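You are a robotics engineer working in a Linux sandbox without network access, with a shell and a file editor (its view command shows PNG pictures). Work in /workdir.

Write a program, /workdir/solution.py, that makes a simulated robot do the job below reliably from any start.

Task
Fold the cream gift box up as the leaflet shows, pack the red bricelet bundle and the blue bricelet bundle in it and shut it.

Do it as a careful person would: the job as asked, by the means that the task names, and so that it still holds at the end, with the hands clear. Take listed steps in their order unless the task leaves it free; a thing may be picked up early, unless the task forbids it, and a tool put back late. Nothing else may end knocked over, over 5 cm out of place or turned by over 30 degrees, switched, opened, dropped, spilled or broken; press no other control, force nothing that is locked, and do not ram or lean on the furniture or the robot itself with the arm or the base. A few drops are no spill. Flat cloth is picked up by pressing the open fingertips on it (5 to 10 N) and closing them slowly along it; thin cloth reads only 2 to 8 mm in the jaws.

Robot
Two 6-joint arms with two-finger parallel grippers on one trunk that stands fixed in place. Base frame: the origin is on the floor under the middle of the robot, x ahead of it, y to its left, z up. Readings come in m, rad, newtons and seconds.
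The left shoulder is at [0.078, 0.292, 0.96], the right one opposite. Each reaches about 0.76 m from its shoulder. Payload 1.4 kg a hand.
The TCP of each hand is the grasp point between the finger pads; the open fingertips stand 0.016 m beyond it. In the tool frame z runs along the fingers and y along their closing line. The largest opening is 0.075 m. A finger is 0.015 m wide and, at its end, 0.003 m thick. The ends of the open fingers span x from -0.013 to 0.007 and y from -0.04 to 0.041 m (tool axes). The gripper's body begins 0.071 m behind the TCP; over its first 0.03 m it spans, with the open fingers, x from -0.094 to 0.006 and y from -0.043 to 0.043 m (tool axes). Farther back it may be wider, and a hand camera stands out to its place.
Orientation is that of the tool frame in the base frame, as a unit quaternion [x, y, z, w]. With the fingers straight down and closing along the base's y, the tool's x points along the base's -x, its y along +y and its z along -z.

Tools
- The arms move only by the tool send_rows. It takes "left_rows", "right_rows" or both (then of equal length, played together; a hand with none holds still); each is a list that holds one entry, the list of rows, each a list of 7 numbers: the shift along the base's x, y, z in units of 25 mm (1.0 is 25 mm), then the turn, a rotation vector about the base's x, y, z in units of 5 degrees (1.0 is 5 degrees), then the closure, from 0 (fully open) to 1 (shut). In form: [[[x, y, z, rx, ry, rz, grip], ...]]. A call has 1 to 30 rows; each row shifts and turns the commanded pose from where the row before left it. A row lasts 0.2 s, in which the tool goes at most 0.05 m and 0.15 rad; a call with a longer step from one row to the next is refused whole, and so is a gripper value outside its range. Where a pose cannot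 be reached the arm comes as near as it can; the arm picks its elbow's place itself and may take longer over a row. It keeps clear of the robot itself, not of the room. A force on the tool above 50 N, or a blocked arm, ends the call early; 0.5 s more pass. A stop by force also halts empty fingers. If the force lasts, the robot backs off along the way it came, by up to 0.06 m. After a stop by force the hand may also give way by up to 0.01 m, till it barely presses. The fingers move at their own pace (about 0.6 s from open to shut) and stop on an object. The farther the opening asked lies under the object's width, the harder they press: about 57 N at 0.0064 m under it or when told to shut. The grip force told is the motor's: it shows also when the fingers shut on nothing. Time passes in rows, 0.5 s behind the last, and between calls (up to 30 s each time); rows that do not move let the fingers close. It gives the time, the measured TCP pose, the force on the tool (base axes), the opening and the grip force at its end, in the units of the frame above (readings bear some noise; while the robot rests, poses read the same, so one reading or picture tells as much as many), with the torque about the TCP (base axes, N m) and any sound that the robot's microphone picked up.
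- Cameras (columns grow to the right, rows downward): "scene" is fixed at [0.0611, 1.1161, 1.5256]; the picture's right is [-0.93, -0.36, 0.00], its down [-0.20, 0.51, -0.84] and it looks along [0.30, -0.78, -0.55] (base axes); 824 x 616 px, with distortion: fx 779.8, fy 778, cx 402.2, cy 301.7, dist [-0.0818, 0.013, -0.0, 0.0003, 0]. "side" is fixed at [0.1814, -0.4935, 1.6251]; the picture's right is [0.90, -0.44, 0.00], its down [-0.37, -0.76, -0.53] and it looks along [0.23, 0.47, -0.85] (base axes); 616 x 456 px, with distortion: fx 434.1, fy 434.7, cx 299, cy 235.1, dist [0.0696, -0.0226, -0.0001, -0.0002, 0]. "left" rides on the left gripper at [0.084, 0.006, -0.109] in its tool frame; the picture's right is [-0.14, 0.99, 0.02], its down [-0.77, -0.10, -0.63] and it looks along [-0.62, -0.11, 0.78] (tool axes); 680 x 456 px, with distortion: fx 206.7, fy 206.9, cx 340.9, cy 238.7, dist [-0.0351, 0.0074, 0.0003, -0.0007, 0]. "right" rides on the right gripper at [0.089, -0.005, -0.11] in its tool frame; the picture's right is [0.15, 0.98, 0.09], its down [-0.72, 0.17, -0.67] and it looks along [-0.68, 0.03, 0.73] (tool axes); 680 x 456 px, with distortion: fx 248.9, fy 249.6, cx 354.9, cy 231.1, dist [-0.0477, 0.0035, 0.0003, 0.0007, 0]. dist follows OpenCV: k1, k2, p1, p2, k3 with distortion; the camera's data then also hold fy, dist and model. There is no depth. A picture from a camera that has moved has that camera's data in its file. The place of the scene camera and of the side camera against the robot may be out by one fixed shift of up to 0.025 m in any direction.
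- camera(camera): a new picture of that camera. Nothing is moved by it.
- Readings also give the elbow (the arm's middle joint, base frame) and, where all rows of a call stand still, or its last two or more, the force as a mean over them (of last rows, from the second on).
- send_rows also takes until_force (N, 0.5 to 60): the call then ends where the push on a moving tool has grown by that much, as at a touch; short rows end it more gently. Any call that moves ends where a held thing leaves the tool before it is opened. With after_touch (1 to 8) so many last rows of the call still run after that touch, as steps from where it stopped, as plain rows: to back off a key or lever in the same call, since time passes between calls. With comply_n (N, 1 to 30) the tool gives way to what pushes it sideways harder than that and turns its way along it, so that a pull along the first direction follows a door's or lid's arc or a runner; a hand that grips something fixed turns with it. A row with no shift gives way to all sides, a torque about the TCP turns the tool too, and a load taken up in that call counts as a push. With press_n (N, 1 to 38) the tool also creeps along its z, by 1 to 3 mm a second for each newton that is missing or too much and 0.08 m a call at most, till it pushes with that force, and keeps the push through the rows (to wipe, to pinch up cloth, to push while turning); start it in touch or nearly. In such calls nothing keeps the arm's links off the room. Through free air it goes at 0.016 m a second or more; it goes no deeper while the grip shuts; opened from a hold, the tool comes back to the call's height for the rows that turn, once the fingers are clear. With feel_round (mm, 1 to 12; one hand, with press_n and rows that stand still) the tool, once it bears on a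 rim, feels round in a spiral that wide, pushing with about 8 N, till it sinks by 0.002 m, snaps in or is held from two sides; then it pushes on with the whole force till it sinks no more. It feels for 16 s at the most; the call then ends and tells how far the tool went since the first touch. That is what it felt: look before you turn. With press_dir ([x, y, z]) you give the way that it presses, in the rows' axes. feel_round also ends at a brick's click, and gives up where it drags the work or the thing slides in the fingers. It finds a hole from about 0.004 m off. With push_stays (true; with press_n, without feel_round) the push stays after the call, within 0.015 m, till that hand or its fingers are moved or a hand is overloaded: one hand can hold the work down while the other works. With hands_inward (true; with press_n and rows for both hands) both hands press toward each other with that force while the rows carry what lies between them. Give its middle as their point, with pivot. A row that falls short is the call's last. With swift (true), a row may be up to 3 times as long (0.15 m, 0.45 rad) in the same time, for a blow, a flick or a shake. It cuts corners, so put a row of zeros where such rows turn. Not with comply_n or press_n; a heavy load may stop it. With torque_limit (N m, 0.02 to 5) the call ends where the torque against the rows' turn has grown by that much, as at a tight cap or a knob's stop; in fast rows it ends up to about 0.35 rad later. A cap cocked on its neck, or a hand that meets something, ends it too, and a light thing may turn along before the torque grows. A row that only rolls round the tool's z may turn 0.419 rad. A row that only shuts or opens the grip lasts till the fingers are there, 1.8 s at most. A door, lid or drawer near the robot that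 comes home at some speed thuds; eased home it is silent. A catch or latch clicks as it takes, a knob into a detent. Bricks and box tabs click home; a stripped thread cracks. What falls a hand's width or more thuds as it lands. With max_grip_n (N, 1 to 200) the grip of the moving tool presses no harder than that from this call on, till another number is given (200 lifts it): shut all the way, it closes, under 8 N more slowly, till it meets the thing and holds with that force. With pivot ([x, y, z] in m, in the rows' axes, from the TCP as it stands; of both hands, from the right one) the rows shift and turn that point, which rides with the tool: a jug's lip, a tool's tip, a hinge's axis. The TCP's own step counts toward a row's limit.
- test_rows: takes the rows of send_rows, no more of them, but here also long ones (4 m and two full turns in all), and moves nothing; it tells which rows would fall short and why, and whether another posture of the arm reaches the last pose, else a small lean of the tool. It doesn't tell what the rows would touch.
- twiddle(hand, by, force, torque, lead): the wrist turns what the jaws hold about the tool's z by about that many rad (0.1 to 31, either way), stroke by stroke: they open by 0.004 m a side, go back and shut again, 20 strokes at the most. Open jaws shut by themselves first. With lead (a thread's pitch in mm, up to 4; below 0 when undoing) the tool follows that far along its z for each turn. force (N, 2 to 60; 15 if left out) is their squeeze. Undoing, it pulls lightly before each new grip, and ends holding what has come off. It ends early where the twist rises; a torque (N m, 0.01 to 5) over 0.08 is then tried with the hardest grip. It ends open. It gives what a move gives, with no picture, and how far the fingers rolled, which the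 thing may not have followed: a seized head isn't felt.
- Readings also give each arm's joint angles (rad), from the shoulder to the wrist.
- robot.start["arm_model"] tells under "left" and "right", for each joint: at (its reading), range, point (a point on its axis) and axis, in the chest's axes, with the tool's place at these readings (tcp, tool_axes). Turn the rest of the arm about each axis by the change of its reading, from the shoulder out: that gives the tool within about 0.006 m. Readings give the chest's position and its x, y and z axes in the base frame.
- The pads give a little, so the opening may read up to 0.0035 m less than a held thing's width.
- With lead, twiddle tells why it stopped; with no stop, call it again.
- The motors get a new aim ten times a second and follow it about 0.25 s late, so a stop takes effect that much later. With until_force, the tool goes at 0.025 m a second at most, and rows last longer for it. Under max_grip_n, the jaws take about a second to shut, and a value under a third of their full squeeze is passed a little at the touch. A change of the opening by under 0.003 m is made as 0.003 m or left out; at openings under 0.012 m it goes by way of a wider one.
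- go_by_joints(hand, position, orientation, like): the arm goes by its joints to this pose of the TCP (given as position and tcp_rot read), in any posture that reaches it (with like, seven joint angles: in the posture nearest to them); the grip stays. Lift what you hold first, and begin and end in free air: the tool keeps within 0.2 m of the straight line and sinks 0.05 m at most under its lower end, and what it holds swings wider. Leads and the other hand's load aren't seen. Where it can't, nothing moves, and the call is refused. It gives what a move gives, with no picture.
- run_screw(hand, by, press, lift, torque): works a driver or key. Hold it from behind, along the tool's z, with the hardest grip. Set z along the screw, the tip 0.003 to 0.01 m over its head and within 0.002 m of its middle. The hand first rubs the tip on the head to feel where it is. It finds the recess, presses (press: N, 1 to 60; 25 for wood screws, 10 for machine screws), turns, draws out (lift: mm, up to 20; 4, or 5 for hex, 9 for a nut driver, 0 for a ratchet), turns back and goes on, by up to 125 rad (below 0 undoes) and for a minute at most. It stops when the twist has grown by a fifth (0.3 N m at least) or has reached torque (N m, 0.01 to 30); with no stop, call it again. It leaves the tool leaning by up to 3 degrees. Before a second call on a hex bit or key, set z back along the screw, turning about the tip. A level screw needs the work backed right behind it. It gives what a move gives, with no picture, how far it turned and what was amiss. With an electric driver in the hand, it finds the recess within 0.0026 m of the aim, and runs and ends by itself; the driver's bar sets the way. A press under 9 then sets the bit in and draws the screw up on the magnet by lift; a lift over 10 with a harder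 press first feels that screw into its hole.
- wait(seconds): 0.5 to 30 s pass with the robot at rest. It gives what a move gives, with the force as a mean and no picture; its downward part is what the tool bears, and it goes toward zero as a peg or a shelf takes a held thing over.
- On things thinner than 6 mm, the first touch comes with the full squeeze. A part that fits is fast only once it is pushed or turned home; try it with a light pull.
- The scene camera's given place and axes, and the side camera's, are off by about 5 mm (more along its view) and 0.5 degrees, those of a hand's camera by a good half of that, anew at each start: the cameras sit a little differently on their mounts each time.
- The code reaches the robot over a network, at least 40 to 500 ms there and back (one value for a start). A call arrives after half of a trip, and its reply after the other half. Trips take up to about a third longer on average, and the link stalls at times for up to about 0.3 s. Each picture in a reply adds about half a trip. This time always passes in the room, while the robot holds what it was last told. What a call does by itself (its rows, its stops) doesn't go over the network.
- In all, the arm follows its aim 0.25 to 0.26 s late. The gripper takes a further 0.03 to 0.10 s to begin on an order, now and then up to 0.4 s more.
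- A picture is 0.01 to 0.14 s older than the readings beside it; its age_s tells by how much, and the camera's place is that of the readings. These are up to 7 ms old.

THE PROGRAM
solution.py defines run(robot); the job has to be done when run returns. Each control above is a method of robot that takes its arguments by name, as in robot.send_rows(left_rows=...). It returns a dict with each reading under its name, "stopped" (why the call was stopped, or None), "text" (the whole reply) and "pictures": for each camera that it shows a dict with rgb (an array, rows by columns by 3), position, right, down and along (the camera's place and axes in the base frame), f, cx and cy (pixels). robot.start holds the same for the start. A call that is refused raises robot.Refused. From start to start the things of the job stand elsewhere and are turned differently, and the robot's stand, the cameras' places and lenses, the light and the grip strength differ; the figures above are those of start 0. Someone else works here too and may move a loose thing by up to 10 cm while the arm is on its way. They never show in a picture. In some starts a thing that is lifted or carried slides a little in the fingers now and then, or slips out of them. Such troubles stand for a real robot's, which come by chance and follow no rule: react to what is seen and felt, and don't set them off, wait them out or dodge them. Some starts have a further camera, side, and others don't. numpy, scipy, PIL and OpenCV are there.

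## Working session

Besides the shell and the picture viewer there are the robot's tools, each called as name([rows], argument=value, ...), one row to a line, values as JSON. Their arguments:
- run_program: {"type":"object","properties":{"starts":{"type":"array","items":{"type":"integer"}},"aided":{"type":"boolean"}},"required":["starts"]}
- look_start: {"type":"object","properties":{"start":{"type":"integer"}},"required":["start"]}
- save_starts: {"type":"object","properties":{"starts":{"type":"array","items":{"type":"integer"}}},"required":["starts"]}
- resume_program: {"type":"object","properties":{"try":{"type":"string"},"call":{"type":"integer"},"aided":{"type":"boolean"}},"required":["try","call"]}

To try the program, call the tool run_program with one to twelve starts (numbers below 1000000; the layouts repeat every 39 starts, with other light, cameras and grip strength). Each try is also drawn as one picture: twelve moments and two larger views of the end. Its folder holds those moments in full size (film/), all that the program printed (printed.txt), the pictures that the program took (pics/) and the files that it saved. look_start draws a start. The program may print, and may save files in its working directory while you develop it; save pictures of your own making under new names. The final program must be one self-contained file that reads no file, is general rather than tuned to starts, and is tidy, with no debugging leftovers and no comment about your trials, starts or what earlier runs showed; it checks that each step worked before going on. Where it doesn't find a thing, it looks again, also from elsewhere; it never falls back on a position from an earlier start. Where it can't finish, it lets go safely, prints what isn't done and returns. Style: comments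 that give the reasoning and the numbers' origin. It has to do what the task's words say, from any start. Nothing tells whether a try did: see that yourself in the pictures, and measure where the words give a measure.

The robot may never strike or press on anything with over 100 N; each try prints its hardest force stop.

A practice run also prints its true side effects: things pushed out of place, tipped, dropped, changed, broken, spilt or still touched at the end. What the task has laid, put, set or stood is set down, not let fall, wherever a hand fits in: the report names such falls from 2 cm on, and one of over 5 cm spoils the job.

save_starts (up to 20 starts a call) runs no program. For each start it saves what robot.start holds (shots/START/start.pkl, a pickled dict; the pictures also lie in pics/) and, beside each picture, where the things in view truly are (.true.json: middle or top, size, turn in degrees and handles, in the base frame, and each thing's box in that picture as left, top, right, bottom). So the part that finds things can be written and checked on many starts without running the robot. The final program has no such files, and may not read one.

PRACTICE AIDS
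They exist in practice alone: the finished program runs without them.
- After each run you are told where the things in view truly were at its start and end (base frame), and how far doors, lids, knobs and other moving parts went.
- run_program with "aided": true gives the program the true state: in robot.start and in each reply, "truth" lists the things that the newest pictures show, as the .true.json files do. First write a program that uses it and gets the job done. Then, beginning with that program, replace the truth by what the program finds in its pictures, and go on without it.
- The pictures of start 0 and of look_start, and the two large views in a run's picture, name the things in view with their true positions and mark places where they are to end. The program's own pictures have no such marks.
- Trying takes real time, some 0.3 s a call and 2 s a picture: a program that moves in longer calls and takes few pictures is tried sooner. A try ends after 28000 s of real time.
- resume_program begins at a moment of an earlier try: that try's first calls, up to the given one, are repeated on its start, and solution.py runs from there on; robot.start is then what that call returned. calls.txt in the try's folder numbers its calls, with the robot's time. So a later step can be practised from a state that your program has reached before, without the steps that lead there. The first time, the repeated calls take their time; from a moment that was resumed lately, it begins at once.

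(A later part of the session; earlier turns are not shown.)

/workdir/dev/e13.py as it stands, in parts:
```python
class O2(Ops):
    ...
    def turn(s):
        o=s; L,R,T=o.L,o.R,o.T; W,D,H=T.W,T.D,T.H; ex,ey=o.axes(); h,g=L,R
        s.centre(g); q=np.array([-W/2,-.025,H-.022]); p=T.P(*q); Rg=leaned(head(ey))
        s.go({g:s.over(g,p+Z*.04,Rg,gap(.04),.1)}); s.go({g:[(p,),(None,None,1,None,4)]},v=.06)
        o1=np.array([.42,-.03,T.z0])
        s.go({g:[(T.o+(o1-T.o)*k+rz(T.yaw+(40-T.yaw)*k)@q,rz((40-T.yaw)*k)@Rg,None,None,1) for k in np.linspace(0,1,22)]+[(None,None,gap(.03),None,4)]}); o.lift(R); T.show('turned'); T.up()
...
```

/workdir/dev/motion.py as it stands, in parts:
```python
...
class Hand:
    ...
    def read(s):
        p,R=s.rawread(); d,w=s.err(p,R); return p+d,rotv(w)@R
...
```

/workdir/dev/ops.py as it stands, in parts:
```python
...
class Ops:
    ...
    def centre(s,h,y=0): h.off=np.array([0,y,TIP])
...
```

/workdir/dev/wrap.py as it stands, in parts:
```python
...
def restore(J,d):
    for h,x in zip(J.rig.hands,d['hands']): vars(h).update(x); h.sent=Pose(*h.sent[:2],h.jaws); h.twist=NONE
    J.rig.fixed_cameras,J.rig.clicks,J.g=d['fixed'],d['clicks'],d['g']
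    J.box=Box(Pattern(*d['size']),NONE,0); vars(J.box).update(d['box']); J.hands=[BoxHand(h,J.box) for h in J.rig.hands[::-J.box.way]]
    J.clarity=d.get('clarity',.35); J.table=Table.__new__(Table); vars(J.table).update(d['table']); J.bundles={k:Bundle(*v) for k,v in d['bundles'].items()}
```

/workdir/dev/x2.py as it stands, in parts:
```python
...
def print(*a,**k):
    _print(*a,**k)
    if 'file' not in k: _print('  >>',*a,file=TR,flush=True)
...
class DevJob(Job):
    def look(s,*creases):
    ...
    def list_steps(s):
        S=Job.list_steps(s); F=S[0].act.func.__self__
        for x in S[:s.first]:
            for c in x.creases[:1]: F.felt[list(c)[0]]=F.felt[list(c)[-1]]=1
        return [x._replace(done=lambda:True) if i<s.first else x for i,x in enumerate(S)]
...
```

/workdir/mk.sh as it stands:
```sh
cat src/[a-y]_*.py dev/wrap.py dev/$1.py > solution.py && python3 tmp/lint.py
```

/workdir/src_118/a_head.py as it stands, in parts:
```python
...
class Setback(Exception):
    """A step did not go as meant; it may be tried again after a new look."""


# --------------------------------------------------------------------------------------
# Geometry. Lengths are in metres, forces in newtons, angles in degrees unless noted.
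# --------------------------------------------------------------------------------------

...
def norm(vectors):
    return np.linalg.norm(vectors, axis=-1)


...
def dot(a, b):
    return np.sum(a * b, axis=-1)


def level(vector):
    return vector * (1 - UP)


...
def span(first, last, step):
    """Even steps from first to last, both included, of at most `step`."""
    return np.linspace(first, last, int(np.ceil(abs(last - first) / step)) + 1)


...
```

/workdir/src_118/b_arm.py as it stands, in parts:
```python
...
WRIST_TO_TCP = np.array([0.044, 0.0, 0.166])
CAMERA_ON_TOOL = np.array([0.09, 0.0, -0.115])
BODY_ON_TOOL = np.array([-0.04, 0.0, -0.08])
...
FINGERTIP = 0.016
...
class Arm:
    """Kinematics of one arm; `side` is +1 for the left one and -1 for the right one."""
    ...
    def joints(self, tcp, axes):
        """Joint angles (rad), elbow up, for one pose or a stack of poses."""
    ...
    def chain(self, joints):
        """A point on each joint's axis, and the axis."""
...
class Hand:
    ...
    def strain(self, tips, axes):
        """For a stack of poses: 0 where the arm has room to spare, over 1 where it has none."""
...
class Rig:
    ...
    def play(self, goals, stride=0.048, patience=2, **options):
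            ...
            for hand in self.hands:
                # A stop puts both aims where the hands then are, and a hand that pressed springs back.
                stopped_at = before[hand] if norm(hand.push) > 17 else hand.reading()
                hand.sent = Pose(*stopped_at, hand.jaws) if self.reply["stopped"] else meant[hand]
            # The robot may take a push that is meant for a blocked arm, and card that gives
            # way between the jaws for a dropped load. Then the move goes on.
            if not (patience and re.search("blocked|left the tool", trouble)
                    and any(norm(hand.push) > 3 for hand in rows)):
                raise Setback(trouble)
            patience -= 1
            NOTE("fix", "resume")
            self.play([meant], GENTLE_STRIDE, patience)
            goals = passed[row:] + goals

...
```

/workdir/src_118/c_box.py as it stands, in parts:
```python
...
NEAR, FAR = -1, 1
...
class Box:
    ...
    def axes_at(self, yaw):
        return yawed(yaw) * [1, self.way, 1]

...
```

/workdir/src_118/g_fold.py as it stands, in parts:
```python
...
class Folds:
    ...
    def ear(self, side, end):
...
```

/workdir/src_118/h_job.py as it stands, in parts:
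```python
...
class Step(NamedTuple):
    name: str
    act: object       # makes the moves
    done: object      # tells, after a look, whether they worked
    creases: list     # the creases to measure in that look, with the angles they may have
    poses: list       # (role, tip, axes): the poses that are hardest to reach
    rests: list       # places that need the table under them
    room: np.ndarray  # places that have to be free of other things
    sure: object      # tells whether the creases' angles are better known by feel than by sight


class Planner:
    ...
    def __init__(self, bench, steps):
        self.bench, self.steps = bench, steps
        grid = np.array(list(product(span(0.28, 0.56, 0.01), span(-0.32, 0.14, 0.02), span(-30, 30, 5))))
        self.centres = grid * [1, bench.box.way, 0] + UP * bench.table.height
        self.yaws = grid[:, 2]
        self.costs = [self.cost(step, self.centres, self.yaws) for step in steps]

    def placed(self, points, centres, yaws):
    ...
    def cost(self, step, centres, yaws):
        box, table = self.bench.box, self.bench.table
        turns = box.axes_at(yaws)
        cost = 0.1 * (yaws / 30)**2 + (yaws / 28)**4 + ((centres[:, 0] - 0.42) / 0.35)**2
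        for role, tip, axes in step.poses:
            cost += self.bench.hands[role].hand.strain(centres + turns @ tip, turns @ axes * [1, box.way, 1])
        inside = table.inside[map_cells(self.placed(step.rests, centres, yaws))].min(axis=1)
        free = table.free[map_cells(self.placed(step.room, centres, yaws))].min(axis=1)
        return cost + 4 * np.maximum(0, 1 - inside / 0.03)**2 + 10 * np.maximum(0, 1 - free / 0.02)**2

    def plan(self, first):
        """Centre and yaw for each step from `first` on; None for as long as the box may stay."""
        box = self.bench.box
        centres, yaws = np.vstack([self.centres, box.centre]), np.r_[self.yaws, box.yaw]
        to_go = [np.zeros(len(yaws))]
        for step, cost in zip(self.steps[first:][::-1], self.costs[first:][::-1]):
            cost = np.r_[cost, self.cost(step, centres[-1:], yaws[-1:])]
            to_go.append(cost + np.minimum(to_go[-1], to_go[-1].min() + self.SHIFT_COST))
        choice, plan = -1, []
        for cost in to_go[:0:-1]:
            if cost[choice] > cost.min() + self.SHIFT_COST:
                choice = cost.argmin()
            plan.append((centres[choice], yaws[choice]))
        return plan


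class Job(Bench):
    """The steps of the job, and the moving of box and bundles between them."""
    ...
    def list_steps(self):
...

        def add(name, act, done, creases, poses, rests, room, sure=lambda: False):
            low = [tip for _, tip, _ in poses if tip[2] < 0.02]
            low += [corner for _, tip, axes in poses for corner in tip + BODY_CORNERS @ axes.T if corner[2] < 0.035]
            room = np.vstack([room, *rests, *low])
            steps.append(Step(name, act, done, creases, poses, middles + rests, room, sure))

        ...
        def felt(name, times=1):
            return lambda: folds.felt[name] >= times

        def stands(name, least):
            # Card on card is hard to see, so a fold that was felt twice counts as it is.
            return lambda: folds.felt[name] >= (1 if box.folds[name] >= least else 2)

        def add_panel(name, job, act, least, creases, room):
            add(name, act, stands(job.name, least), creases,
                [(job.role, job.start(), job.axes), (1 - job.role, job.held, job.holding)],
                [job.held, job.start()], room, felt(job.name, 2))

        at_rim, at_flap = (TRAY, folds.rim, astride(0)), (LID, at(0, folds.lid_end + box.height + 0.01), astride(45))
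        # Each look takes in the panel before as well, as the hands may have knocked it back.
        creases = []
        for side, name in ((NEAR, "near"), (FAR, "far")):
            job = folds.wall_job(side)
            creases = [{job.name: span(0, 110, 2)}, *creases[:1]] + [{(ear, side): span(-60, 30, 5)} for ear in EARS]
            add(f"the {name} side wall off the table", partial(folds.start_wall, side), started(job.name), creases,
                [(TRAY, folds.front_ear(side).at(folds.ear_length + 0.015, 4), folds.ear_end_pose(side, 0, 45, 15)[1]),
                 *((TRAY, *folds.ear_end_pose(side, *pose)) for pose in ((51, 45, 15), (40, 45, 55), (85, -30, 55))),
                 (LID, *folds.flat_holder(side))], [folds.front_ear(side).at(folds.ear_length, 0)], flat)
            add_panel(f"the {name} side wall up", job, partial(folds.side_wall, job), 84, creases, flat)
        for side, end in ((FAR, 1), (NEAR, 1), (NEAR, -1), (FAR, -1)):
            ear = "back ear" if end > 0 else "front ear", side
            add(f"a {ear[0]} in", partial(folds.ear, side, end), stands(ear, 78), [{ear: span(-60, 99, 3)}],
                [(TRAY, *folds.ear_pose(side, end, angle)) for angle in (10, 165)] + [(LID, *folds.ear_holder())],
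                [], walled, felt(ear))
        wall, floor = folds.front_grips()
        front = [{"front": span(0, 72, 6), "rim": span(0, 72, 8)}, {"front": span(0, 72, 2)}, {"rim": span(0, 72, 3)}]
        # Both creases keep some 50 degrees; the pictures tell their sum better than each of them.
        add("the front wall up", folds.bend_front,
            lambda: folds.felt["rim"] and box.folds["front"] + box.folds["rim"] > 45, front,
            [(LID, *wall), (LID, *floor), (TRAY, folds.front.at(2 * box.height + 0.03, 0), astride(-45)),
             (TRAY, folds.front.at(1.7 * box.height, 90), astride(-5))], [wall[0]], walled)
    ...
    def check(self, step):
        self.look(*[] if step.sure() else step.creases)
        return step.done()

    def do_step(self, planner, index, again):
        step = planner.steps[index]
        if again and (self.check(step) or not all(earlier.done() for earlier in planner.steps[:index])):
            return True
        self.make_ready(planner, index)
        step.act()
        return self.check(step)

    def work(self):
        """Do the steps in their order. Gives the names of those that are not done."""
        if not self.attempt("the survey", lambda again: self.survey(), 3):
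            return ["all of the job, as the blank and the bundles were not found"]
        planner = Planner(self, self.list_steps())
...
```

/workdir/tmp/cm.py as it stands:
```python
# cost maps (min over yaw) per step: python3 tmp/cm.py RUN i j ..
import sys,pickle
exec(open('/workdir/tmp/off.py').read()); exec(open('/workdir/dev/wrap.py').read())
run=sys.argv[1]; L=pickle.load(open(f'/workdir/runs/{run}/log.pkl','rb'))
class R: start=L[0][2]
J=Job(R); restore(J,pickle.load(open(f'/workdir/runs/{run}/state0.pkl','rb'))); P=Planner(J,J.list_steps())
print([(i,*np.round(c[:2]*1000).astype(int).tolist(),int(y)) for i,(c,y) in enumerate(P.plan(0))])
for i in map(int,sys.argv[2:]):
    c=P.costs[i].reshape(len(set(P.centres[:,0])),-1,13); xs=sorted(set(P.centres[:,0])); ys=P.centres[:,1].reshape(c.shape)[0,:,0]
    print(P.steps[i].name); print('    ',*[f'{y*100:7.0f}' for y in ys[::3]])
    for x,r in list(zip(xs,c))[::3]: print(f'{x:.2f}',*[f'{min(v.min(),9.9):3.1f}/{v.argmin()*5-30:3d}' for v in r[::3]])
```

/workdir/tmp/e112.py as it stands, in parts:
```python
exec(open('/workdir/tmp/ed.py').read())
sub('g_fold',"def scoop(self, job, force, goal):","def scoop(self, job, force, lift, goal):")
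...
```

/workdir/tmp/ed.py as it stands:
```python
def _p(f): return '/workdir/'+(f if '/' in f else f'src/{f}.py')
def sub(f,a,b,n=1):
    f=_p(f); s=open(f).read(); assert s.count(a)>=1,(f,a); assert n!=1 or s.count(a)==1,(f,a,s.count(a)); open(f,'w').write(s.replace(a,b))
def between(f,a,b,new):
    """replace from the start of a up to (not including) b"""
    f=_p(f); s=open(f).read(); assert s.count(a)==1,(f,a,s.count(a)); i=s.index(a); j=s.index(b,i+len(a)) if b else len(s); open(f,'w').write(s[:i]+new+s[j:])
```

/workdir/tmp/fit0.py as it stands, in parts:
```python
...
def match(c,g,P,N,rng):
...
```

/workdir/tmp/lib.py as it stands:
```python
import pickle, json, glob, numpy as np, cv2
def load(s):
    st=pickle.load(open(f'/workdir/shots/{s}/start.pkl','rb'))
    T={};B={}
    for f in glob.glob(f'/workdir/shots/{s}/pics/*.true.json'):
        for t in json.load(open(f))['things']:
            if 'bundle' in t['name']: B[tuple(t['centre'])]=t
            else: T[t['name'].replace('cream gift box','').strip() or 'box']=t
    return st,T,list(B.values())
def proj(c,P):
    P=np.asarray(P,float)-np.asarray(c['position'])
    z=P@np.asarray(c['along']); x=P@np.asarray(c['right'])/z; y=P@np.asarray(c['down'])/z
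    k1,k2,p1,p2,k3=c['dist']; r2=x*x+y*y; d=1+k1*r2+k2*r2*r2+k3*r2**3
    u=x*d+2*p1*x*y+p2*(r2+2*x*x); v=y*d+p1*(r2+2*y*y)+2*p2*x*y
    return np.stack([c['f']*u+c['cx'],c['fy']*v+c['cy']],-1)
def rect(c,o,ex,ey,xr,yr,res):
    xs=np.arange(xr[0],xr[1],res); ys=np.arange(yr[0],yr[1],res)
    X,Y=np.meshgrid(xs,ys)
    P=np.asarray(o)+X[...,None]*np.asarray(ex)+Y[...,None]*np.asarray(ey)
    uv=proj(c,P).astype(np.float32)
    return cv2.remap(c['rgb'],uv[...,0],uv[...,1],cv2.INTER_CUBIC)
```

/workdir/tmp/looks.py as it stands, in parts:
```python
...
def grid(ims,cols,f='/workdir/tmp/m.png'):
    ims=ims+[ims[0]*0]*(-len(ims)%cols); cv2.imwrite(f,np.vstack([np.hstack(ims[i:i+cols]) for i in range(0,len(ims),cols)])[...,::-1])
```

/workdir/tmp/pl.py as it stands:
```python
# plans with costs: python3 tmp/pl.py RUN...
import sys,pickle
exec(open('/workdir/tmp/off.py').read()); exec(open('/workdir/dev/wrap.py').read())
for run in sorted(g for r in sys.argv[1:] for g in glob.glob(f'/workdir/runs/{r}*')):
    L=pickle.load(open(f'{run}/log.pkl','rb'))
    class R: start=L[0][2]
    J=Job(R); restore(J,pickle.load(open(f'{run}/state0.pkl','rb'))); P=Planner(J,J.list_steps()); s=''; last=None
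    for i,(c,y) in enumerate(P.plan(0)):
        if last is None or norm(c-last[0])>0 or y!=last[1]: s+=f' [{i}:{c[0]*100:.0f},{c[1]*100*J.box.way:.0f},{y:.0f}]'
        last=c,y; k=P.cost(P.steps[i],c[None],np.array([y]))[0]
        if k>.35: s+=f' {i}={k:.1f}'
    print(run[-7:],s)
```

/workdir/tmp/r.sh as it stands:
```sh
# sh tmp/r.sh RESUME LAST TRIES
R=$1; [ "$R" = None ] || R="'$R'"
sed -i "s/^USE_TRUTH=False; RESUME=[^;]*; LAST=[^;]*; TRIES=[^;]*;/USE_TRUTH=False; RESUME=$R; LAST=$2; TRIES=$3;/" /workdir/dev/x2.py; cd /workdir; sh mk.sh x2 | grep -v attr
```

```bash
cd /workdir && cat > tmp/arms.py <<'E'
exec(open('/workdir/tmp/off.py').read())
import re
A={'left':Arm(1),'right':Arm(-1)}
def parts(n,r):
    tcp=np.array(r[n+'_position']); ax=Rotation.from_quat(r[n+'_tcp_rot']).as_matrix()
    ch=A[n].chain(A[n].joints(tcp,ax))[0]
    return dict(tip=tcp,body=tcp+ax@BODY_ON_TOOL,cam=tcp+ax@CAMERA_ON_TOOL,wrist=ch[4],w0=ch[3],fore=(ch[3]+ch[2])/2,elbow=ch[2])
rows=[]
for d in sorted(glob.glob('/workdir/runs/*')):
    n=int(d.split('/')[-1][:3])
    if n<69: continue
    try: L=pickle.load(open(d+'/log.pkl','rb'))
    except Exception: continue
    try: heads=[(int(m[2]),m[1]) for m in re.findall(r'== (\d+) (.*) #(\d+)',open(d+'/trace.txt').read())]
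    except Exception: heads=[]
    best={}
    for i,(k,kw,r) in enumerate(L):
        if k!='send_rows': continue
        a,b=parts('left',r),parts('right',r)
        D=sorted((norm(a[p]-b[q]),p,q) for p in a for q in b if 'tip' not in (p,q))
        bad='meet the other' in r['text']
        if bad: print('BAD',d[-12:],i,[(round(x*1000),p,q) for x,p,q in D[:4]])
        elif n>=109:
            off=heads[0][0] if heads and len(L)<heads[-1][0] else 0
            st=([h for c,h in heads if c<i+off] or ['-'])[-1]
            if st not in best or D[0]<best[st][0]: best[st]=D[0],i
    for st,(x,i) in best.items(): rows.append((st,round(x[0]*1000),x[1],x[2],d[-11:],i))
import itertools
for st,g in itertools.groupby(sorted(rows),key=lambda r:r[0]): print(st,[r[1:] for r in list(g)[:3]])
E
python3 tmp/arms.py
```

```text
BAD s/069_start9 87 [(153, 'body', 'body'), (164, 'wrist', 'body'), (204, 'w0', 'body'), (219, 'wrist', 'wrist')]
BAD s/069_start9 89 [(148, 'body', 'body'), (161, 'wrist', 'body'), (204, 'w0', 'body'), (215, 'wrist', 'wrist')]
BAD s/069_start9 90 [(148, 'body', 'body'), (161, 'wrist', 'body'), (204, 'w0', 'body'), (215, 'wrist', 'wrist')]
BAD s/069_start9 91 [(148, 'body', 'body'), (161, 'wrist', 'body'), (204, 'w0', 'body'), (215, 'wrist', 'wrist')]
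BAD s/069_start9 92 [(148, 'body', 'body'), (161, 'wrist', 'body'), (204, 'w0', 'body'), (215, 'wrist', 'wrist')]
BAD s/074_start9 208 [(105, 'body', 'body'), (139, 'body', 'wrist'), (143, 'wrist', 'wrist'), (157, 'wrist', 'w0')]
BAD s/074_start9 217 [(110, 'body', 'body'), (145, 'body', 'wrist'), (146, 'wrist', 'wrist'), (160, 'wrist', 'body')]
BAD s/074_start9 226 [(107, 'body', 'body'), (145, 'body', 'wrist'), (145, 'wrist', 'wrist'), (157, 'wrist', 'body')]
BAD /090_start19 437 [(106, 'w0', 'body'), (121, 'cam', 'body'), (124, 'wrist', 'body'), (155, 'body', 'body')]
BAD /090_start19 438 [(106, 'w0', 'body'), (121, 'cam', 'body'), (125, 'wrist', 'body'), (155, 'body', 'body')]
BAD /090_start19 439 [(106, 'w0', 'body'), (121, 'cam', 'body'), (124, 'wrist', 'body'), (154, 'body', 'body')]
BAD /090_start19 440 [(106, 'w0', 'body'), (121, 'cam', 'body'), (124, 'wrist', 'body'), (154, 'body', 'body')]
BAD s/090_start3 146 [(83, 'cam', 'body'), (139, 'cam', 'wrist'), (198, 'body', 'body'), (205, 'cam', 'cam')]
BAD s/090_start3 492 [(88, 'body', 'w0'), (116, 'body', 'wrist'), (150, 'wrist', 'w0'), (150, 'body', 'cam')]
BAD s/090_start3 493 [(88, 'body', 'w0'), (115, 'body', 'wrist'), (149, 'wrist', 'w0'), (151, 'body', 'cam')]
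BAD s/090_start3 516 [(101, 'body', 'w0'), (122, 'body', 'wrist'), (131, 'body', 'cam'), (157, 'wrist', 'w0')]
BAD s/090_start3 517 [(101, 'body', 'w0'), (123, 'body', 'wrist'), (130, 'body', 'cam'), (157, 'wrist', 'w0')]
BAD s/090_start3 518 [(102, 'body', 'w0'), (123, 'body', 'wrist'), (130, 'body', 'cam'), (158, 'body', 'body')]
BAD s/090_start3 519 [(102, 'body', 'w0'), (123, 'body', 'wrist'), (131, 'body', 'cam'), (158, 'body', 'body')]
BAD s/090_start3 550 [(96, 'body', 'w0'), (120, 'body', 'wrist'), (149, 'body', 'cam'), (156, 'wrist', 'w0')]
BAD s/090_start3 551 [(97, 'body', 'w0'), (121, 'body', 'wrist'), (150, 'body', 'cam'), (157, 'wrist', 'w0')]
BAD s/090_start3 553 [(99, 'body', 'w0'), (122, 'body', 'wrist'), (150, 'body', 'cam'), (159, 'wrist', 'w0')]
BAD s/090_start4 591 [(120, 'wrist', 'body'), (129, 'w0', 'body'), (135, 'w0', 'wrist'), (157, 'body', 'body')]
BAD s/090_start4 605 [(114, 'body', 'body'), (132, 'wrist', 'body'), (137, 'wrist', 'wrist'), (146, 'w0', 'wrist')]
BAD s/090_start4 620 [(113, 'body', 'body'), (135, 'wrist', 'wrist'), (144, 'wrist', 'body'), (149, 'w0', 'w0')]
BAD s/090_start4 634 [(113, 'body', 'body'), (130, 'wrist', 'body'), (137, 'wrist', 'wrist'), (144, 'w0', 'wrist')]
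BAD s/090_start7 590 [(157, 'wrist', 'body'), (161, 'w0', 'wrist'), (163, 'w0', 'body'), (190, 'body', 'body')]
BAD s/090_start7 603 [(143, 'body', 'body'), (149, 'body', 'wrist'), (151, 'wrist', 'wrist'), (157, 'wrist', 'w0')]
BAD s/090_start7 616 [(142, 'body', 'body'), (152, 'body', 'wrist'), (152, 'wrist', 'wrist'), (159, 'w0', 'w0')]
BAD s/090_start7 629 [(140, 'body', 'body'), (149, 'body', 'wrist'), (149, 'wrist', 'wrist'), (157, 'w0', 'w0')]
BAD s/091_start7 92 [(107, 'body', 'cam'), (182, 'wrist', 'cam'), (184, 'wrist', 'fore'), (188, 'body', 'fore')]
BAD s/091_start7 153 [(76, 'body', 'cam'), (116, 'wrist', 'cam'), (180, 'w0', 'cam'), (188, 'body', 'body')]
BAD s/092_start3 134 [(88, 'cam', 'body'), (144, 'cam', 'wrist'), (204, 'body', 'body'), (208, 'cam', 'cam')]
BAD s/092_start3 136 [(88, 'cam', 'body'), (144, 'cam', 'wrist'), (204, 'body', 'body'), (208, 'cam', 'cam')]
BAD s/092_start3 139 [(88, 'cam', 'body'), (144, 'cam', 'wrist'), (204, 'body', 'body'), (208, 'cam', 'cam')]
BAD s/092_start3 143 [(88, 'cam', 'body'), (144, 'cam', 'wrist'), (204, 'body', 'body'), (208, 'cam', 'cam')]
BAD s/092_start3 146 [(88, 'cam', 'body'), (144, 'cam', 'wrist'), (204, 'body', 'body'), (208, 'cam', 'cam')]
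BAD s/092_start3 149 [(88, 'cam', 'body'), (144, 'cam', 'wrist'), (204, 'body', 'body'), (208, 'cam', 'cam')]
BAD s/092_start3 151 [(88, 'cam', 'body'), (144, 'cam', 'wrist'), (204, 'body', 'body'), (208, 'cam', 'cam')]
BAD s/092_start3 156 [(88, 'cam', 'body'), (144, 'cam', 'wrist'), (204, 'body', 'body'), (208, 'cam', 'cam')]
BAD s/092_start3 214 [(65, 'cam', 'body'), (74, 'cam', 'wrist'), (128, 'cam', 'w0'), (132, 'fore', 'w0')]
BAD s/092_start3 215 [(65, 'cam', 'body'), (85, 'cam', 'wrist'), (132, 'fore', 'w0'), (139, 'cam', 'w0')]
BAD s/092_start3 240 [(93, 'cam', 'body'), (148, 'cam', 'wrist'), (208, 'body', 'body'), (213, 'cam', 'w0')]
BAD s/092_start3 242 [(93, 'cam', 'body'), (148, 'cam', 'wrist'), (208, 'body', 'body'), (213, 'cam', 'w0')]
BAD s/092_start3 249 [(93, 'cam', 'body'), (148, 'cam', 'wrist'), (208, 'body', 'body'), (213, 'cam', 'w0')]
BAD s/092_start3 251 [(93, 'cam', 'body'), (148, 'cam', 'wrist'), (208, 'body', 'body'), (213, 'cam', 'w0')]
BAD s/092_start3 253 [(93, 'cam', 'body'), (148, 'cam', 'wrist'), (208, 'body', 'body'), (213, 'cam', 'w0')]
BAD s/092_start3 256 [(94, 'cam', 'body'), (148, 'cam', 'wrist'), (208, 'body', 'body'), (214, 'cam', 'w0')]
BAD s/092_start3 258 [(94, 'cam', 'body'), (148, 'cam', 'wrist'), (208, 'body', 'body'), (214, 'cam', 'w0')]
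BAD s/092_start3 261 [(94, 'cam', 'body'), (148, 'cam', 'wrist'), (208, 'body', 'body'), (214, 'cam', 'w0')]
BAD s/092_start3 319 [(76, 'cam', 'wrist'), (87, 'cam', 'body'), (117, 'cam', 'w0'), (143, 'fore', 'w0')]
BAD s/092_start3 350 [(94, 'cam', 'body'), (148, 'cam', 'wrist'), (209, 'body', 'body'), (213, 'cam', 'w0')]
BAD s/092_start3 352 [(94, 'cam', 'body'), (148, 'cam', 'wrist'), (209, 'body', 'body'), (213, 'cam', 'w0')]
BAD s/092_start3 355 [(94, 'cam', 'body'), (148, 'cam', 'wrist'), (209, 'body', 'body'), (213, 'cam', 'w0')]
BAD s/092_start3 357 [(94, 'cam', 'body'), (148, 'cam', 'wrist'), (209, 'body', 'body'), (213, 'cam', 'w0')]
BAD s/092_start3 417 [(66, 'cam', 'body'), (84, 'cam', 'wrist'), (134, 'fore', 'w0'), (140, 'cam', 'w0')]
BAD s/092_start3 418 [(80, 'cam', 'body'), (82, 'cam', 'wrist'), (130, 'cam', 'w0'), (141, 'fore', 'w0')]
BAD s/092_start3 443 [(92, 'cam', 'body'), (147, 'cam', 'wrist'), (207, 'body', 'body'), (212, 'cam', 'w0')]
BAD s/092_start3 446 [(92, 'cam', 'body'), (147, 'cam', 'wrist'), (207, 'body', 'body'), (212, 'cam', 'w0')]
BAD s/092_start3 448 [(93, 'cam', 'body'), (147, 'cam', 'wrist'), (207, 'body', 'body'), (212, 'cam', 'w0')]
BAD s/092_start3 450 [(93, 'cam', 'body'), (147, 'cam', 'wrist'), (207, 'body', 'body'), (212, 'cam', 'w0')]
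BAD /096_start14 57 [(43, 'body', 'cam'), (101, 'wrist', 'cam'), (142, 'body', 'body'), (167, 'body', 'wrist')]
BAD /096_start14 65 [(102, 'wrist', 'cam'), (130, 'body', 'cam'), (131, 'w0', 'cam'), (187, 'cam', 'cam')]
BAD /096_start14 68 [(104, 'wrist', 'cam'), (129, 'w0', 'cam'), (135, 'body', 'cam'), (191, 'cam', 'cam')]
BAD /096_start14 117 [(64, 'body', 'cam'), (93, 'wrist', 'cam'), (157, 'w0', 'cam'), (173, 'w0', 'fore')]
BAD /096_start14 232 [(67, 'body', 'cam'), (96, 'wrist', 'cam'), (159, 'w0', 'cam'), (178, 'cam', 'cam')]
BAD /112_start22 134 [(92, 'cam', 'body'), (153, 'cam', 'wrist'), (193, 'elbow', 'w0'), (195, 'fore', 'wrist')]
BAD /112_start22 171 [(95, 'cam', 'body'), (156, 'cam', 'wrist'), (201, 'fore', 'wrist'), (202, 'elbow', 'w0')]
BAD /112_start22 209 [(94, 'cam', 'body'), (154, 'cam', 'wrist'), (196, 'elbow', 'w0'), (198, 'fore', 'wrist')]
BAD /112_start22 247 [(95, 'cam', 'body'), (156, 'cam', 'wrist'), (200, 'fore', 'wrist'), (202, 'elbow', 'w0')]
BAD /112_start22 285 [(97, 'cam', 'body'), (157, 'cam', 'wrist'), (194, 'elbow', 'w0'), (198, 'fore', 'wrist')]
BAD /112_start22 322 [(96, 'cam', 'body'), (157, 'cam', 'wrist'), (198, 'elbow', 'w0'), (200, 'fore', 'wrist')]
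BAD /118_start22 155 [(115, 'cam', 'body'), (181, 'cam', 'wrist'), (189, 'elbow', 'wrist'), (194, 'fore', 'body')]
BAD /118_start22 188 [(149, 'cam', 'body'), (164, 'elbow', 'body'), (171, 'elbow', 'wrist'), (180, 'fore', 'body')]
BAD /118_start22 209 [(114, 'cam', 'body'), (179, 'elbow', 'wrist'), (182, 'cam', 'wrist'), (189, 'fore', 'body')]
- [(100, 'cam', 'body', '111_start32', 43), (105, 'cam', 'body', '110_start32', 48), (113, 'cam', 'body', '115_start32', 65)]
a back ear in [(76, 'cam', 'body', '109_start36', 255), (78, 'cam', 'body', '109_start14', 253), (81, 'cam', 'body', '109_start35', 299)]
a front ear in [(221, 'body', 'cam', '109_start23', 269), (224, 'body', 'cam', '112_start18', 293), (227, 'body', 'cam', '112_start37', 312)]
the back wall up [(237, 'body', 'w0', '112_start18', 378), (239, 'body', 'w0', '109_start23', 343), (246, 'body', 'w0', '109_start36', 368)]
the blue bundle packed [(232, 'body', 'body', '112_start37', 716), (351, 'w0', 'fore', '109_start22', 757), (361, 'w0', 'body', '109_start31', 577)]
the far side wall off the table [(155, 'body', 'cam', '118_start37', 158), (173, 'body', 'cam', '118_start38', 219), (173, 'cam', 'cam', '117_start22', 263)]
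the far side wall up [(130, 'body', 'body', '109_start22', 389), (131, 'body', 'body', '111_start32', 145), (131, 'body', 'body', '112_start18', 226)]
the front wall up [(107, 'body', 'body', '109_start14', 329), (107, 'body', 'body', '109_start36', 325), (108, 'body', 'body', '112_start14', 339)]
the inner wall's tabs home [(106, 'body', 'body', '109_start14', 434), (107, 'body', 'body', '112_start14', 548), (108, 'body', 'body', '113_start14', 64)]
the lid shut [(129, 'body', 'body', '109_start22', 780), (131, 'body', 'body', '112_start18', 584), (133, 'body', 'body', '112_start38', 678)]
the lid's far wing in [(119, 'body', 'body', '109_start22', 686), (129, 'body', 'body', '109_start30', 530), (130, 'body', 'body', '112_start18', 497)]
the lid's far wing up [(263, 'body', 'body', '109_start22', 619), (264, 'body', 'body', '112_start37', 533), (266, 'body', 'body', '109_start23', 420)]
the lid's flap in [(261, 'body', 'body', '109_start22', 713), (261, 'body', 'body', '109_start36', 504), (261, 'body', 'body', '112_start18', 520)]
the lid's near wing in [(82, 'body', 'cam', '109_start22', 644), (89, 'body', 'cam', '109_start23', 436), (89, 'body', 'cam', '112_start18', 463)]
the lid's near wing up [(230, 'cam', 'w0', '112_start18', 411), (240, 'cam', 'w0', '109_start23', 380), (250, 'cam', 'fore', '112_start38', 459)]
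the near side wall off the table [(112, 'cam', 'body', '115_start32', 116), (147, 'body', 'body', '118_start37', 89), (150, 'body', 'body', '118_start22', 116)]
the near side wall up [(78, 'cam', 'body', '112_start37', 97), (84, 'cam', 'body', '109_start14', 91), (91, 'cam', 'body', '112_start14', 117)]
the red bundle packed [(257, 'body', 'body', '112_start18', 545), (261, 'body', 'body', '109_start22', 740), (261, 'body', 'body', '109_start36', 528)]
```

```bash
cd /workdir && cat > tmp/arms2.py <<'E'
exec(open('/workdir/tmp/off.py').read()); exec(open('/workdir/dev/wrap.py').read())
import re
# planner-level measure at the places where the two-handed panel folds were done
def gap(J,step,c,y):
    box=J.box; turn=box.axes_at(y); W={0:[],1:[]}
    for role,tip,axes in step.poses:
        ax=turn@axes*[1,box.way,1]; W[role].append(level(c+turn@tip-ax@(WRIST_TO_TCP+[0,0,FINGERTIP])))
    g=9
    for r in (0,1):
        sh=level(J.hands[r].hand.arm.shoulder)
        for a in W[r]:
            for b in W[1-r]:
                t=np.clip((b-sh)@(a-sh)/norm(a-sh)**2,0,1); g=min(g,norm(b-sh-t*(a-sh)))
    return g
res={}
for d in sorted(glob.glob('/workdir/runs/1[01]*')):
    n=int(d.split('/')[-1][:3])
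    if n<105 or not os.path.exists(d+'/state0.pkl'): continue
    L=pickle.load(open(d+'/log.pkl','rb'))
    class R: start=L[0][2]
    J=Job(R); restore(J,pickle.load(open(f'{d}/state0.pkl','rb'))); S={s.name:s for s in J.list_steps()}
    pose=(J.box.centre,J.box.yaw); st=None; cur=None
    for l in open(d+'/trace.txt'):
        m=re.match(r'== \d+ (.*) #',l)
        if m: st=m[1]
        m=re.search(r'look q\S+ (-?\d+),(-?\d+),(-?\d+)',l)
        if m: pose=(np.array([int(m[1])/1e3,int(m[2])/1e3,J.box.centre[2]]),float(m[3]))
        if st in S and ('side wall up' in st or 'wing in' in st) and (' pressed' in l or ('meet the other' in l and '!!' in l)):
            res.setdefault(st,set()).add((round(gap(J,S[st],*pose)*1000),'BAD' if 'meet' in l else '',d.split('/')[-1].replace('_start','/'),round(pose[0][0]*100),round(pose[0][1]*100*J.box.way),int(pose[1])))
for k,v in res.items(): print(k,len(v),sorted(v)[:16])
E
python3 tmp/arms2.py
```

```text
the near side wall up 30 [(174, 'BAD', '118/22', 42, 10, -14), (189, 'BAD', '118/22', 43, 9, -12), (198, 'BAD', '112/22', 43, 14, -1), (199, 'BAD', '112/22', 43, 14, -1), (200, 'BAD', '112/22', 42, 14, -1), (203, 'BAD', '112/22', 42, 14, 0), (204, 'BAD', '112/22', 43, 14, 1), (205, '', '109/22', 42, 14, 1), (207, 'BAD', '112/22', 42, 14, 1), (219, '', '117/22', 42, 4, -10), (223, '', '116/32', 45, 7, -4), (248, '', '112/18', 42, 2, -4), (263, '', '109/31', 42, -2, -5), (264, '', '112/14', 46, 11, 13), (267, '', '112/37', 46, 2, 3), (268, '', '109/14', 47, 11, 14)]
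the far side wall up 20 [(177, '', '109/30', 40, -31, 0), (182, '', '111/32', 40, -29, 1), (185, '', '112/32', 38, -29, 0), (196, '', '109/22', 38, -26, -1), (210, '', '112/14', 39, -22, 1), (211, '', '109/14', 39, -22, 1), (213, '', '116/32', 39, -21, 0), (219, '', '117/14', 39, -19, 1), (221, '', '109/35', 39, -16, 5), (221, '', '112/18', 39, -16, 5), (221, '', '117/22', 39, -19, 0), (222, '', '109/36', 38, -22, -5), (222, '', '112/38', 38, -16, 6), (223, '', '117/30', 38, -18, 0), (224, '', '112/37', 38, -21, -4), (226, '', '118/38', 38, -15, 5)]
the lid's near wing in 9 [(216, '', '112/37', 45, -32, 1), (221, '', '109/36', 46, -26, 10), (230, '', '109/35', 41, -32, 0), (234, '', '112/38', 43, -32, 0), (240, '', '109/31', 43, -24, 6), (247, '', '112/18', 43, -20, 6), (257, '', '109/23', 43, -18, 5), (266, '', '109/30', 43, -18, 5), (267, '', '109/22', 43, -19, 4)]
the lid's far wing in 9 [(200, '', '109/22', 38, -2, 0), (202, '', '109/30', 39, -3, 0), (202, '', '109/35', 39, -2, 0), (204, '', '112/38', 39, 0, 4), (209, '', '109/36', 39, -3, 0), (210, '', '109/31', 38, -2, 0), (213, '', '109/23', 38, -3, 0), (213, '', '112/18', 39, -2, 0), (235, '', '112/37', 42, -8, 5)]
```

```bash
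cd /workdir && cat > tmp/e1.py <<'E'
exec(open('/workdir/tmp/ed.py').read())
sub('a_head','''    """A step did not go as meant; it may be tried again after a new look."""
''','''    """A step did not go as meant; it may be tried again after a new look."""


class OutOfReach(Setback):
    """The robot would not take a hand all the way."""
''')
sub('b_arm','''                raise Setback(trouble)
''','''                raise Setback(trouble) if self.reply["stopped"] else OutOfReach(trouble)
''')
sub('h_job','''    sure: object      # tells whether the creases' angles are better known by feel than by sight
''','''    sure: object      # tells whether the creases' angles are better known by feel than by sight
    crossing: bool    # whether the holding arm (second pose) reaches past the working hand (first pose)
''')
sub('h_job','''        self.yaws = grid[:, 2]
''','''        self.yaws = grid[:, 2]
        self.shunned = {step.name: [] for step in steps}
''')
sub('h_job','''        for role, tip, axes in step.poses:
            cost += self.bench.hands[role].hand.strain(centres + turns @ tip, turns @ axes * [1, box.way, 1])
''','''        wrists = []
        for role, tip, axes in step.poses:
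            hand, tips, axes = self.bench.hands[role].hand, centres + turns @ tip, turns @ axes * [1, box.way, 1]
            cost += hand.strain(tips, axes)
            wrists.append(level(tips - axes @ (WRIST_TO_TCP + [0, 0, FINGERTIP])))
        if step.crossing:
            # A pressing arm aims far below where it is, and the robot keeps the arms' aims apart:
            # seen from above, the other wrist has to stay over 0.21 m from that arm.
            arm, other = level(hand.arm.shoulder) - wrists[1], wrists[0] - wrists[1]
            gap = norm(other - arm * np.clip(dot(other, arm) / dot(arm, arm), 0, 1)[:, None])
            cost += (np.maximum(0, 0.245 - gap) / 0.03)**2
        for centre, yaw in self.shunned[step.name]:
            cost += np.exp(-(norm(centres - centre) / 0.05)**2 - ((yaws - yaw) / 12)**2)
''')
sub('h_job','''    def plan(self, first):
''','''    def shun(self, index):
        """The step was out of reach where the box lies now: keep it away from there."""
        step, box = self.steps[index], self.bench.box
        self.shunned[step.name].append((box.centre, box.yaw))
        self.costs[index] = self.cost(step, self.centres, self.yaws)

    def plan(self, first):
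''')
sub('h_job','''rests, room, sure=lambda: False):''','''rests, room, sure=lambda: False, crossing=False):''')
sub('h_job','''middles + rests, room, sure))''','''middles + rests, room, sure, crossing))''')
sub('h_job','''room, felt(job.name, 2))''','''room, felt(job.name, 2), crossing=True)''')
sub('h_job','''        step.act()
        return self.check(step)
''','''        try:
            step.act()
        except OutOfReach:
            planner.shun(index)
            raise
        return self.check(step)
''')
sub('h_job','''            add(f"a {ear[0]} in", partial(folds.ear, side, end), stands(ear, 78), [{ear: span(-60, 99, 3)}],
''','''            add(f"the {SIDES[side]} {ear[0]} in", partial(folds.ear, side, end), stands(ear, 78),
                [{ear: span(-60, 99, 3)}],
''')
sub('h_job','''in ((NEAR, "near"), (FAR, "far")):''','''in SIDES.items():''',0)
E
python3 tmp/e1.py; grep -n "NEAR, FAR =" -B3 -A3 src/c_box.py
```

```text
2-# The box
3-# --------------------------------------------------------------------------------------
4-
5:NEAR, FAR = -1, 1
6-CARD = 0.003    # thickness of the card
7-RIM = 0.0068    # the strip between the front wall and the inner wall
8-
```

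```bash
cd /workdir && python3 - <<'E'
exec(open('/workdir/tmp/ed.py').read())
sub('c_box','NEAR, FAR = -1, 1\n','NEAR, FAR = -1, 1\nSIDES = {NEAR: "near", FAR: "far"}\n')
E
sh tmp/r.sh None 99 6; python3 tmp/pl.py 118 112 109_start3
```

```text
start30  [0:42,-8,10] [2:38,6,-5] [3:40,-22,0] [8:44,-6,-5] [12:43,-18,5] [14:40,0,0]
start31  [0:42,-4,15] [2:37,6,-5] [3:39,-18,0] [11:47,2,-5] [12:43,-24,5] [14:42,0,5]
start32  [0:42,-8,10] [2:39,4,-5] [3:41,-24,0] [8:45,-10,-5] [12:43,-20,5] [14:40,0,0]
start35  [0:42,-14,10] [2:38,4,-5] [3:40,-16,5] [11:36,14,-15] 11=2.0 [12:43,-16,5] [14:41,0,5]
start36  [0:43,-8,10] [2:37,6,-5] [3:39,-16,0] [11:47,2,-5] [12:43,-22,5] [14:41,0,5]
start14  [0:45,-8,10] [2:38,4,-5] [3:39,-22,0] [8:46,-10,-5] [12:43,-18,5] [14:41,0,5]
start18  [0:40,-14,15] [1:42,0,-10] [3:40,-22,0] [8:43,-10,-10] [12:42,-20,5] [14:40,0,0]
start22  [0:39,-10,15] [1:42,10,5] [2:37,4,-5] [3:39,-24,0] [8:42,-10,-10] [12:43,-18,5] [14:40,0,0]
start32  [0:42,-8,10] [2:39,4,-5] [3:41,-24,0] [8:45,-10,-5] [12:43,-20,5] [14:40,0,0]
start37  [0:44,-8,10] [2:38,4,-5] [3:39,-24,0] [8:46,-6,-5] [12:42,-24,5] [13:42,-30,-5] [14:42,0,5]
start38  [0:40,-10,15] [1:42,-16,15] [2:36,6,-5] [3:39,-16,5] [11:38,-32,-20] 11=0.4 [12:40,-28,5] [13:42,-30,0] [14:40,0,5]
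start22  [0:39,-10,15] [1:42,10,5] [2:37,4,-5] [3:39,-24,0] [7:44,-4,-5] [12:43,-18,5] [14:40,0,0]
start37  [0:44,-8,10] [2:37,4,-5] [3:39,-26,-5] [8:46,-6,-5] [12:42,-24,5] [13:42,-30,-5] [14:42,0,0]
start38  [0:40,-10,15] [1:42,-16,15] [2:36,6,-5] [3:39,-16,5] [11:38,-32,-20] 11=0.5 [12:40,-28,5] [13:42,-30,0] [14:40,0,5]
```

```bash
cd /workdir && python3 tmp/cm.py 109_start35 11; cat src/e_table.py; grep -A6 "near wing up" runs/109_start35/trace.txt | cut -c1-120
```

```text
[(0, 425, -140, 10), (1, 425, -140, 10), (2, 377, 40, -5), (3, 396, -160, 5), (4, 396, -160, 5), (5, 396, -160, 5), (6, 396, -160, 5), (7, 396, -160, 5), (8, 396, -160, 5), (9, 396, -160, 5), (10, 396, -160, 5), (11, 357, 140, -15), (12, 434, -160, 5), (13, 434, -160, 5), (14, 406, 0, 5), (15, 406, 0, 5), (16, 406, 0, 5), (17, 406, 0, 5), (18, 406, 0, 5)]
the lid's near wing up
         -32     -26     -20     -14      -8      -2       4      10
0.28 9.9/-10 9.9/-20 9.9/-10 9.9/-20 7.2/-25 5.2/-30 5.4/-25 5.0/-20
0.31 9.9/-20 9.1/-20 5.9/-25 4.9/-25 5.5/-20 5.4/-20 5.0/-20 4.5/ -5
0.34 3.7/-20 3.1/-20 4.3/-15 4.3/-15 4.2/-15 4.5/-15 4.6/-10 2.7/ -5
0.37 5.2/-10 4.5/-10 4.0/-10 3.9/-10 5.0/-10 4.8/ -5 4.6/ -5 2.3/ -5
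0.40 6.6/ -5 5.6/ -5 5.1/ -5 5.1/ -5 5.3/  0 4.9/  0 4.6/  0 2.8/  0
0.42 8.0/  0 6.9/  0 7.3/  0 6.9/  5 5.6/  5 5.1/  5 5.1/ 10 4.4/  5
0.45 9.7/  5 9.5/  5 9.9/-10 8.9/ 10 9.9/ 10 9.9/ -5 9.9/ -5 9.9/ -5
0.48 9.9/-10 9.9/-10 9.9/-10 9.9/ -5 9.9/ -5 9.9/ -5 9.9/  0 9.9/-10
0.51 9.9/ -5 9.9/-10 9.9/ -5 9.9/ -5 9.9/  0 9.9/  0 9.9/-10 9.9/-15
0.54 9.9/  0 9.9/ -5 9.9/ -5 9.9/  0 9.9/ -5 9.9/-10 9.9/-15 9.9/-10
# --------------------------------------------------------------------------------------
# The table and the bundles
# --------------------------------------------------------------------------------------

BUNDLE_LENGTH, BUNDLE_WIDTH, BUNDLE_HEIGHT = 0.116, 0.049, 0.025
BAND_HEIGHT = 0.02   # the mean height of what shows of the band: its top and one side
GRIP_HEIGHT = 0.004  # of the fingertips over the bundle's underside
GRIP_FORCE = 5.0     # soft food is dented from about 7 N


class Bundle(NamedTuple):
    centre: np.ndarray  # under its middle, on what it lies on
    along: np.ndarray

    def spine(self):
        """Points on its middle line; no part of it is more than 0.035 m from them."""
        return self.centre[..., None, :] + self.along[..., None, :] * np.c_[[-0.035, 0, 0.035]]


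def clearance_map(blocked):
    """For each map cell, the distance to the nearest blocked one."""
    return cv2.distanceTransform((~blocked).astype(np.uint8), cv2.DIST_L2, 5) * CELL


def covered(polygons):
    """The map cells under these polygons."""
    cells = np.zeros(MAP.shape[:2], np.uint8)
    for polygon in polygons:
        cv2.fillPoly(cells, [np.column_stack(map_cells(polygon)[::-1]).astype(np.int32)], 1)
    return cells > 0


def median_of(layers, shown):
    """Cell by cell, the median of the layers that show the cell; 0 where none does."""
    layers, shown = np.array(layers), np.array(shown)[..., None]
    ranked = np.sort(np.where(shown, layers, np.inf), axis=0)
    count = shown.sum(axis=0, keepdims=True)
    middle = sum(np.take_along_axis(ranked, rank, axis=0) for rank in ((count - 1) // 2, count // 2))
    return np.where(count > 0, middle / 2, 0)[0].astype(np.float32)


class Table:
    """Maps of how far each place is inside the table's edges, and from what stands on it."""

    def __init__(self, views, box, bundles):
        self.height = box.centre[2]
        images, shown = zip(*(view.from_above(self.height) for view in views))
        # Only what lies at the table's height falls on the same cells in all pictures, so the
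        # lines of the floor drop out of the median.
        slopes = median_of([np.dstack(slopes_of(image, own, 1.5)) for image, own in zip(images, shown)],
                           shown)
        # The blank, the bundles and the robot's own foot have edges too.
        other = (clearance_map(covered([box.to_base(box.pattern.outline)])) < 0.022) | (MAP[..., 0] < 0.15)
        for place in bundles:
            other |= norm(MAP - level(place)) < 0.11
        slopes[other] = 0
        borne = np.array([box.centre, *bundles])
        # The front edge and both ends are square to each other.
        edges = max(([self.edge(slopes, borne, front + turn) for turn in (0, -90, 90)] for front in span(145, 215, 1)),
                    key=lambda edges: sum(votes for votes, _ in edges))
        self.inside = np.min([inside for _, inside in edges], axis=0)
        # Any other clear edge is the foot of something; keep off it and all that is behind it.
        # Wood figure makes steps of up to 4 % a cell, the leaflet's foot of 15 % and more.
        feet = ((norm(slopes) > 0.09) & (self.inside > 0.04) & (np.sum(shown, axis=0) >= 3)
                & (MAP[..., 0] > borne[:, 0].min()))
        feet = cv2.morphologyEx(feet.astype(np.uint8), cv2.MORPH_OPEN, np.ones((2, 2)))
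        self.free = clearance_map(np.cumsum(feet, axis=0) > 0)

    @staticmethod
    def edge(slopes, borne, outward):
        """The clearest straight edge that faces this heading, beyond the places borne.

        Gives its votes and each cell's distance inside it.
        """
        normal = yawed(outward) @ AHEAD
        steps = slopes[..., :3] * normal[0] + slopes[..., 3:] * normal[1]
        distance = MAP @ normal - np.max(borne @ normal)
        cells = distance > 0.03
        strength = norm(steps[cells])**2
        votes = np.bincount(np.rint(distance[cells] / CELL).astype(int), strength / (strength + 0.04**2), minlength=1)
        # It takes a 4 % step along 0.1 m to count; else the table runs on out of the map.
        if votes.max() < 0.5 * 0.1 / CELL:
            return 0, np.full_like(distance, np.inf)
        return votes.max(), votes.argmax() * CELL - distance


def band_colour(log_rgb, colour):
    """How strongly a pixel has the colour of a bundle's band, on the log scale.

    Wood and wafers are reddish too, but have far more green than blue, which the band has not.
    """
    red, green, blue = np.moveaxis(log_rgb, -1, 0)
    return red - 1.6 * green + 0.6 * blue if colour == "red" else blue - red


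def spot_bundle(views, colour, height, allowed):
    """The allowed place where the pictures show most of this band's colour."""
    total = count = 0
    for view in views:
        image, shown = view.from_above(height + BAND_HEIGHT)
        if np.any(shown & allowed):
            strength = band_colour(image, colour)
            strength = np.clip(strength - np.median(strength[shown & allowed]) - 0.3, 0, 1) * shown
            total, count = total + cv2.GaussianBlur(strength, (0, 0), 3), count + shown
    strength = total / np.maximum(count, 3) * allowed
    # The label parts the band in two, so the peak lies off its middle.
    band = (norm(MAP - MAP.reshape(-1, 3)[strength.argmax()]) < 0.07) & (strength >= 0.25 * strength.max())
    return MAP[band].mean(axis=0) + UP * height


def see_bundle(view, colour, near):
    """The bundle with this band within 0.12 m of a place, from a close picture; or None."""
    ticks = np.arange(-0.17, 0.17, 0.001)
    grid = near + np.stack(np.meshgrid(ticks, ticks, [BAND_HEIGHT], indexing="ij"), -1)[:, :, 0]
    pixels = view.project(grid)
    image, shown = sample(view.log, pixels), view.shows(pixels)
    strength = cv2.GaussianBlur(band_colour(image, colour), (0, 0), 1.5)
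    within = shown & (norm(level(grid - near)) < 0.14)
    if not within.any():
        return None
    usual, peak = np.percentile(strength[within], [90, 99.9])
    if peak - usual < 0.2:
        return None
    # The white label parts the band: join patches less than 40 mm apart, and take the largest.
    band = within & (strength > usual + 0.55 * (peak - usual))
    labels = cv2.connectedComponents(cv2.dilate(band.astype(np.uint8), np.ones((41, 41))))[1]
    band &= labels == np.bincount(labels[band]).argmax()
    points = grid[band]
    # The grooves between the wafers give the direction.
    along_x, along_y = slopes_of(image[..., :2], shown, 1.0)
    close = norm(grid - points.mean(axis=0)) < 0.05
    twice = np.sum(((along_x + 1j * along_y)**2)[close & (norm(grid - points.mean(axis=0)) > 0.03)])
    across = yawed(np.degrees(np.angle(twice)) / 2) @ AHEAD
    along = np.cross(across, UP)
    low, high = np.percentile(points @ np.c_[along, across], [1, 99], axis=0)
    if not (0.015 < (high - low)[0] < 0.06 and abs((high - low)[1] - BUNDLE_WIDTH) < 0.015):
        return None
    return Bundle(np.c_[along, across] @ (low + high) / 2 + UP * near[2], along)


== 9 the lid's near wing up #420
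#423 led -1,-2,-2 0.0179 |  | d-27,246,-19 | -104,268,32 -45,605,217
#433 moved 0,0 | lid=-2 | d1,0,-0 | 236,-471,172 -130,332,218
#433 look q0.41 343,67,-15 |  | d1,0,-0
#437 led 0,1,3 0.00362 |  | d-6,71,-0 | 77,-485,215 -82,75,37
#447 moved 0,1 |  | d1,0,0 | 251,-543,168 -125,257,219
#447 look q0.41 353,139,-15 |  | d1,0,0
```

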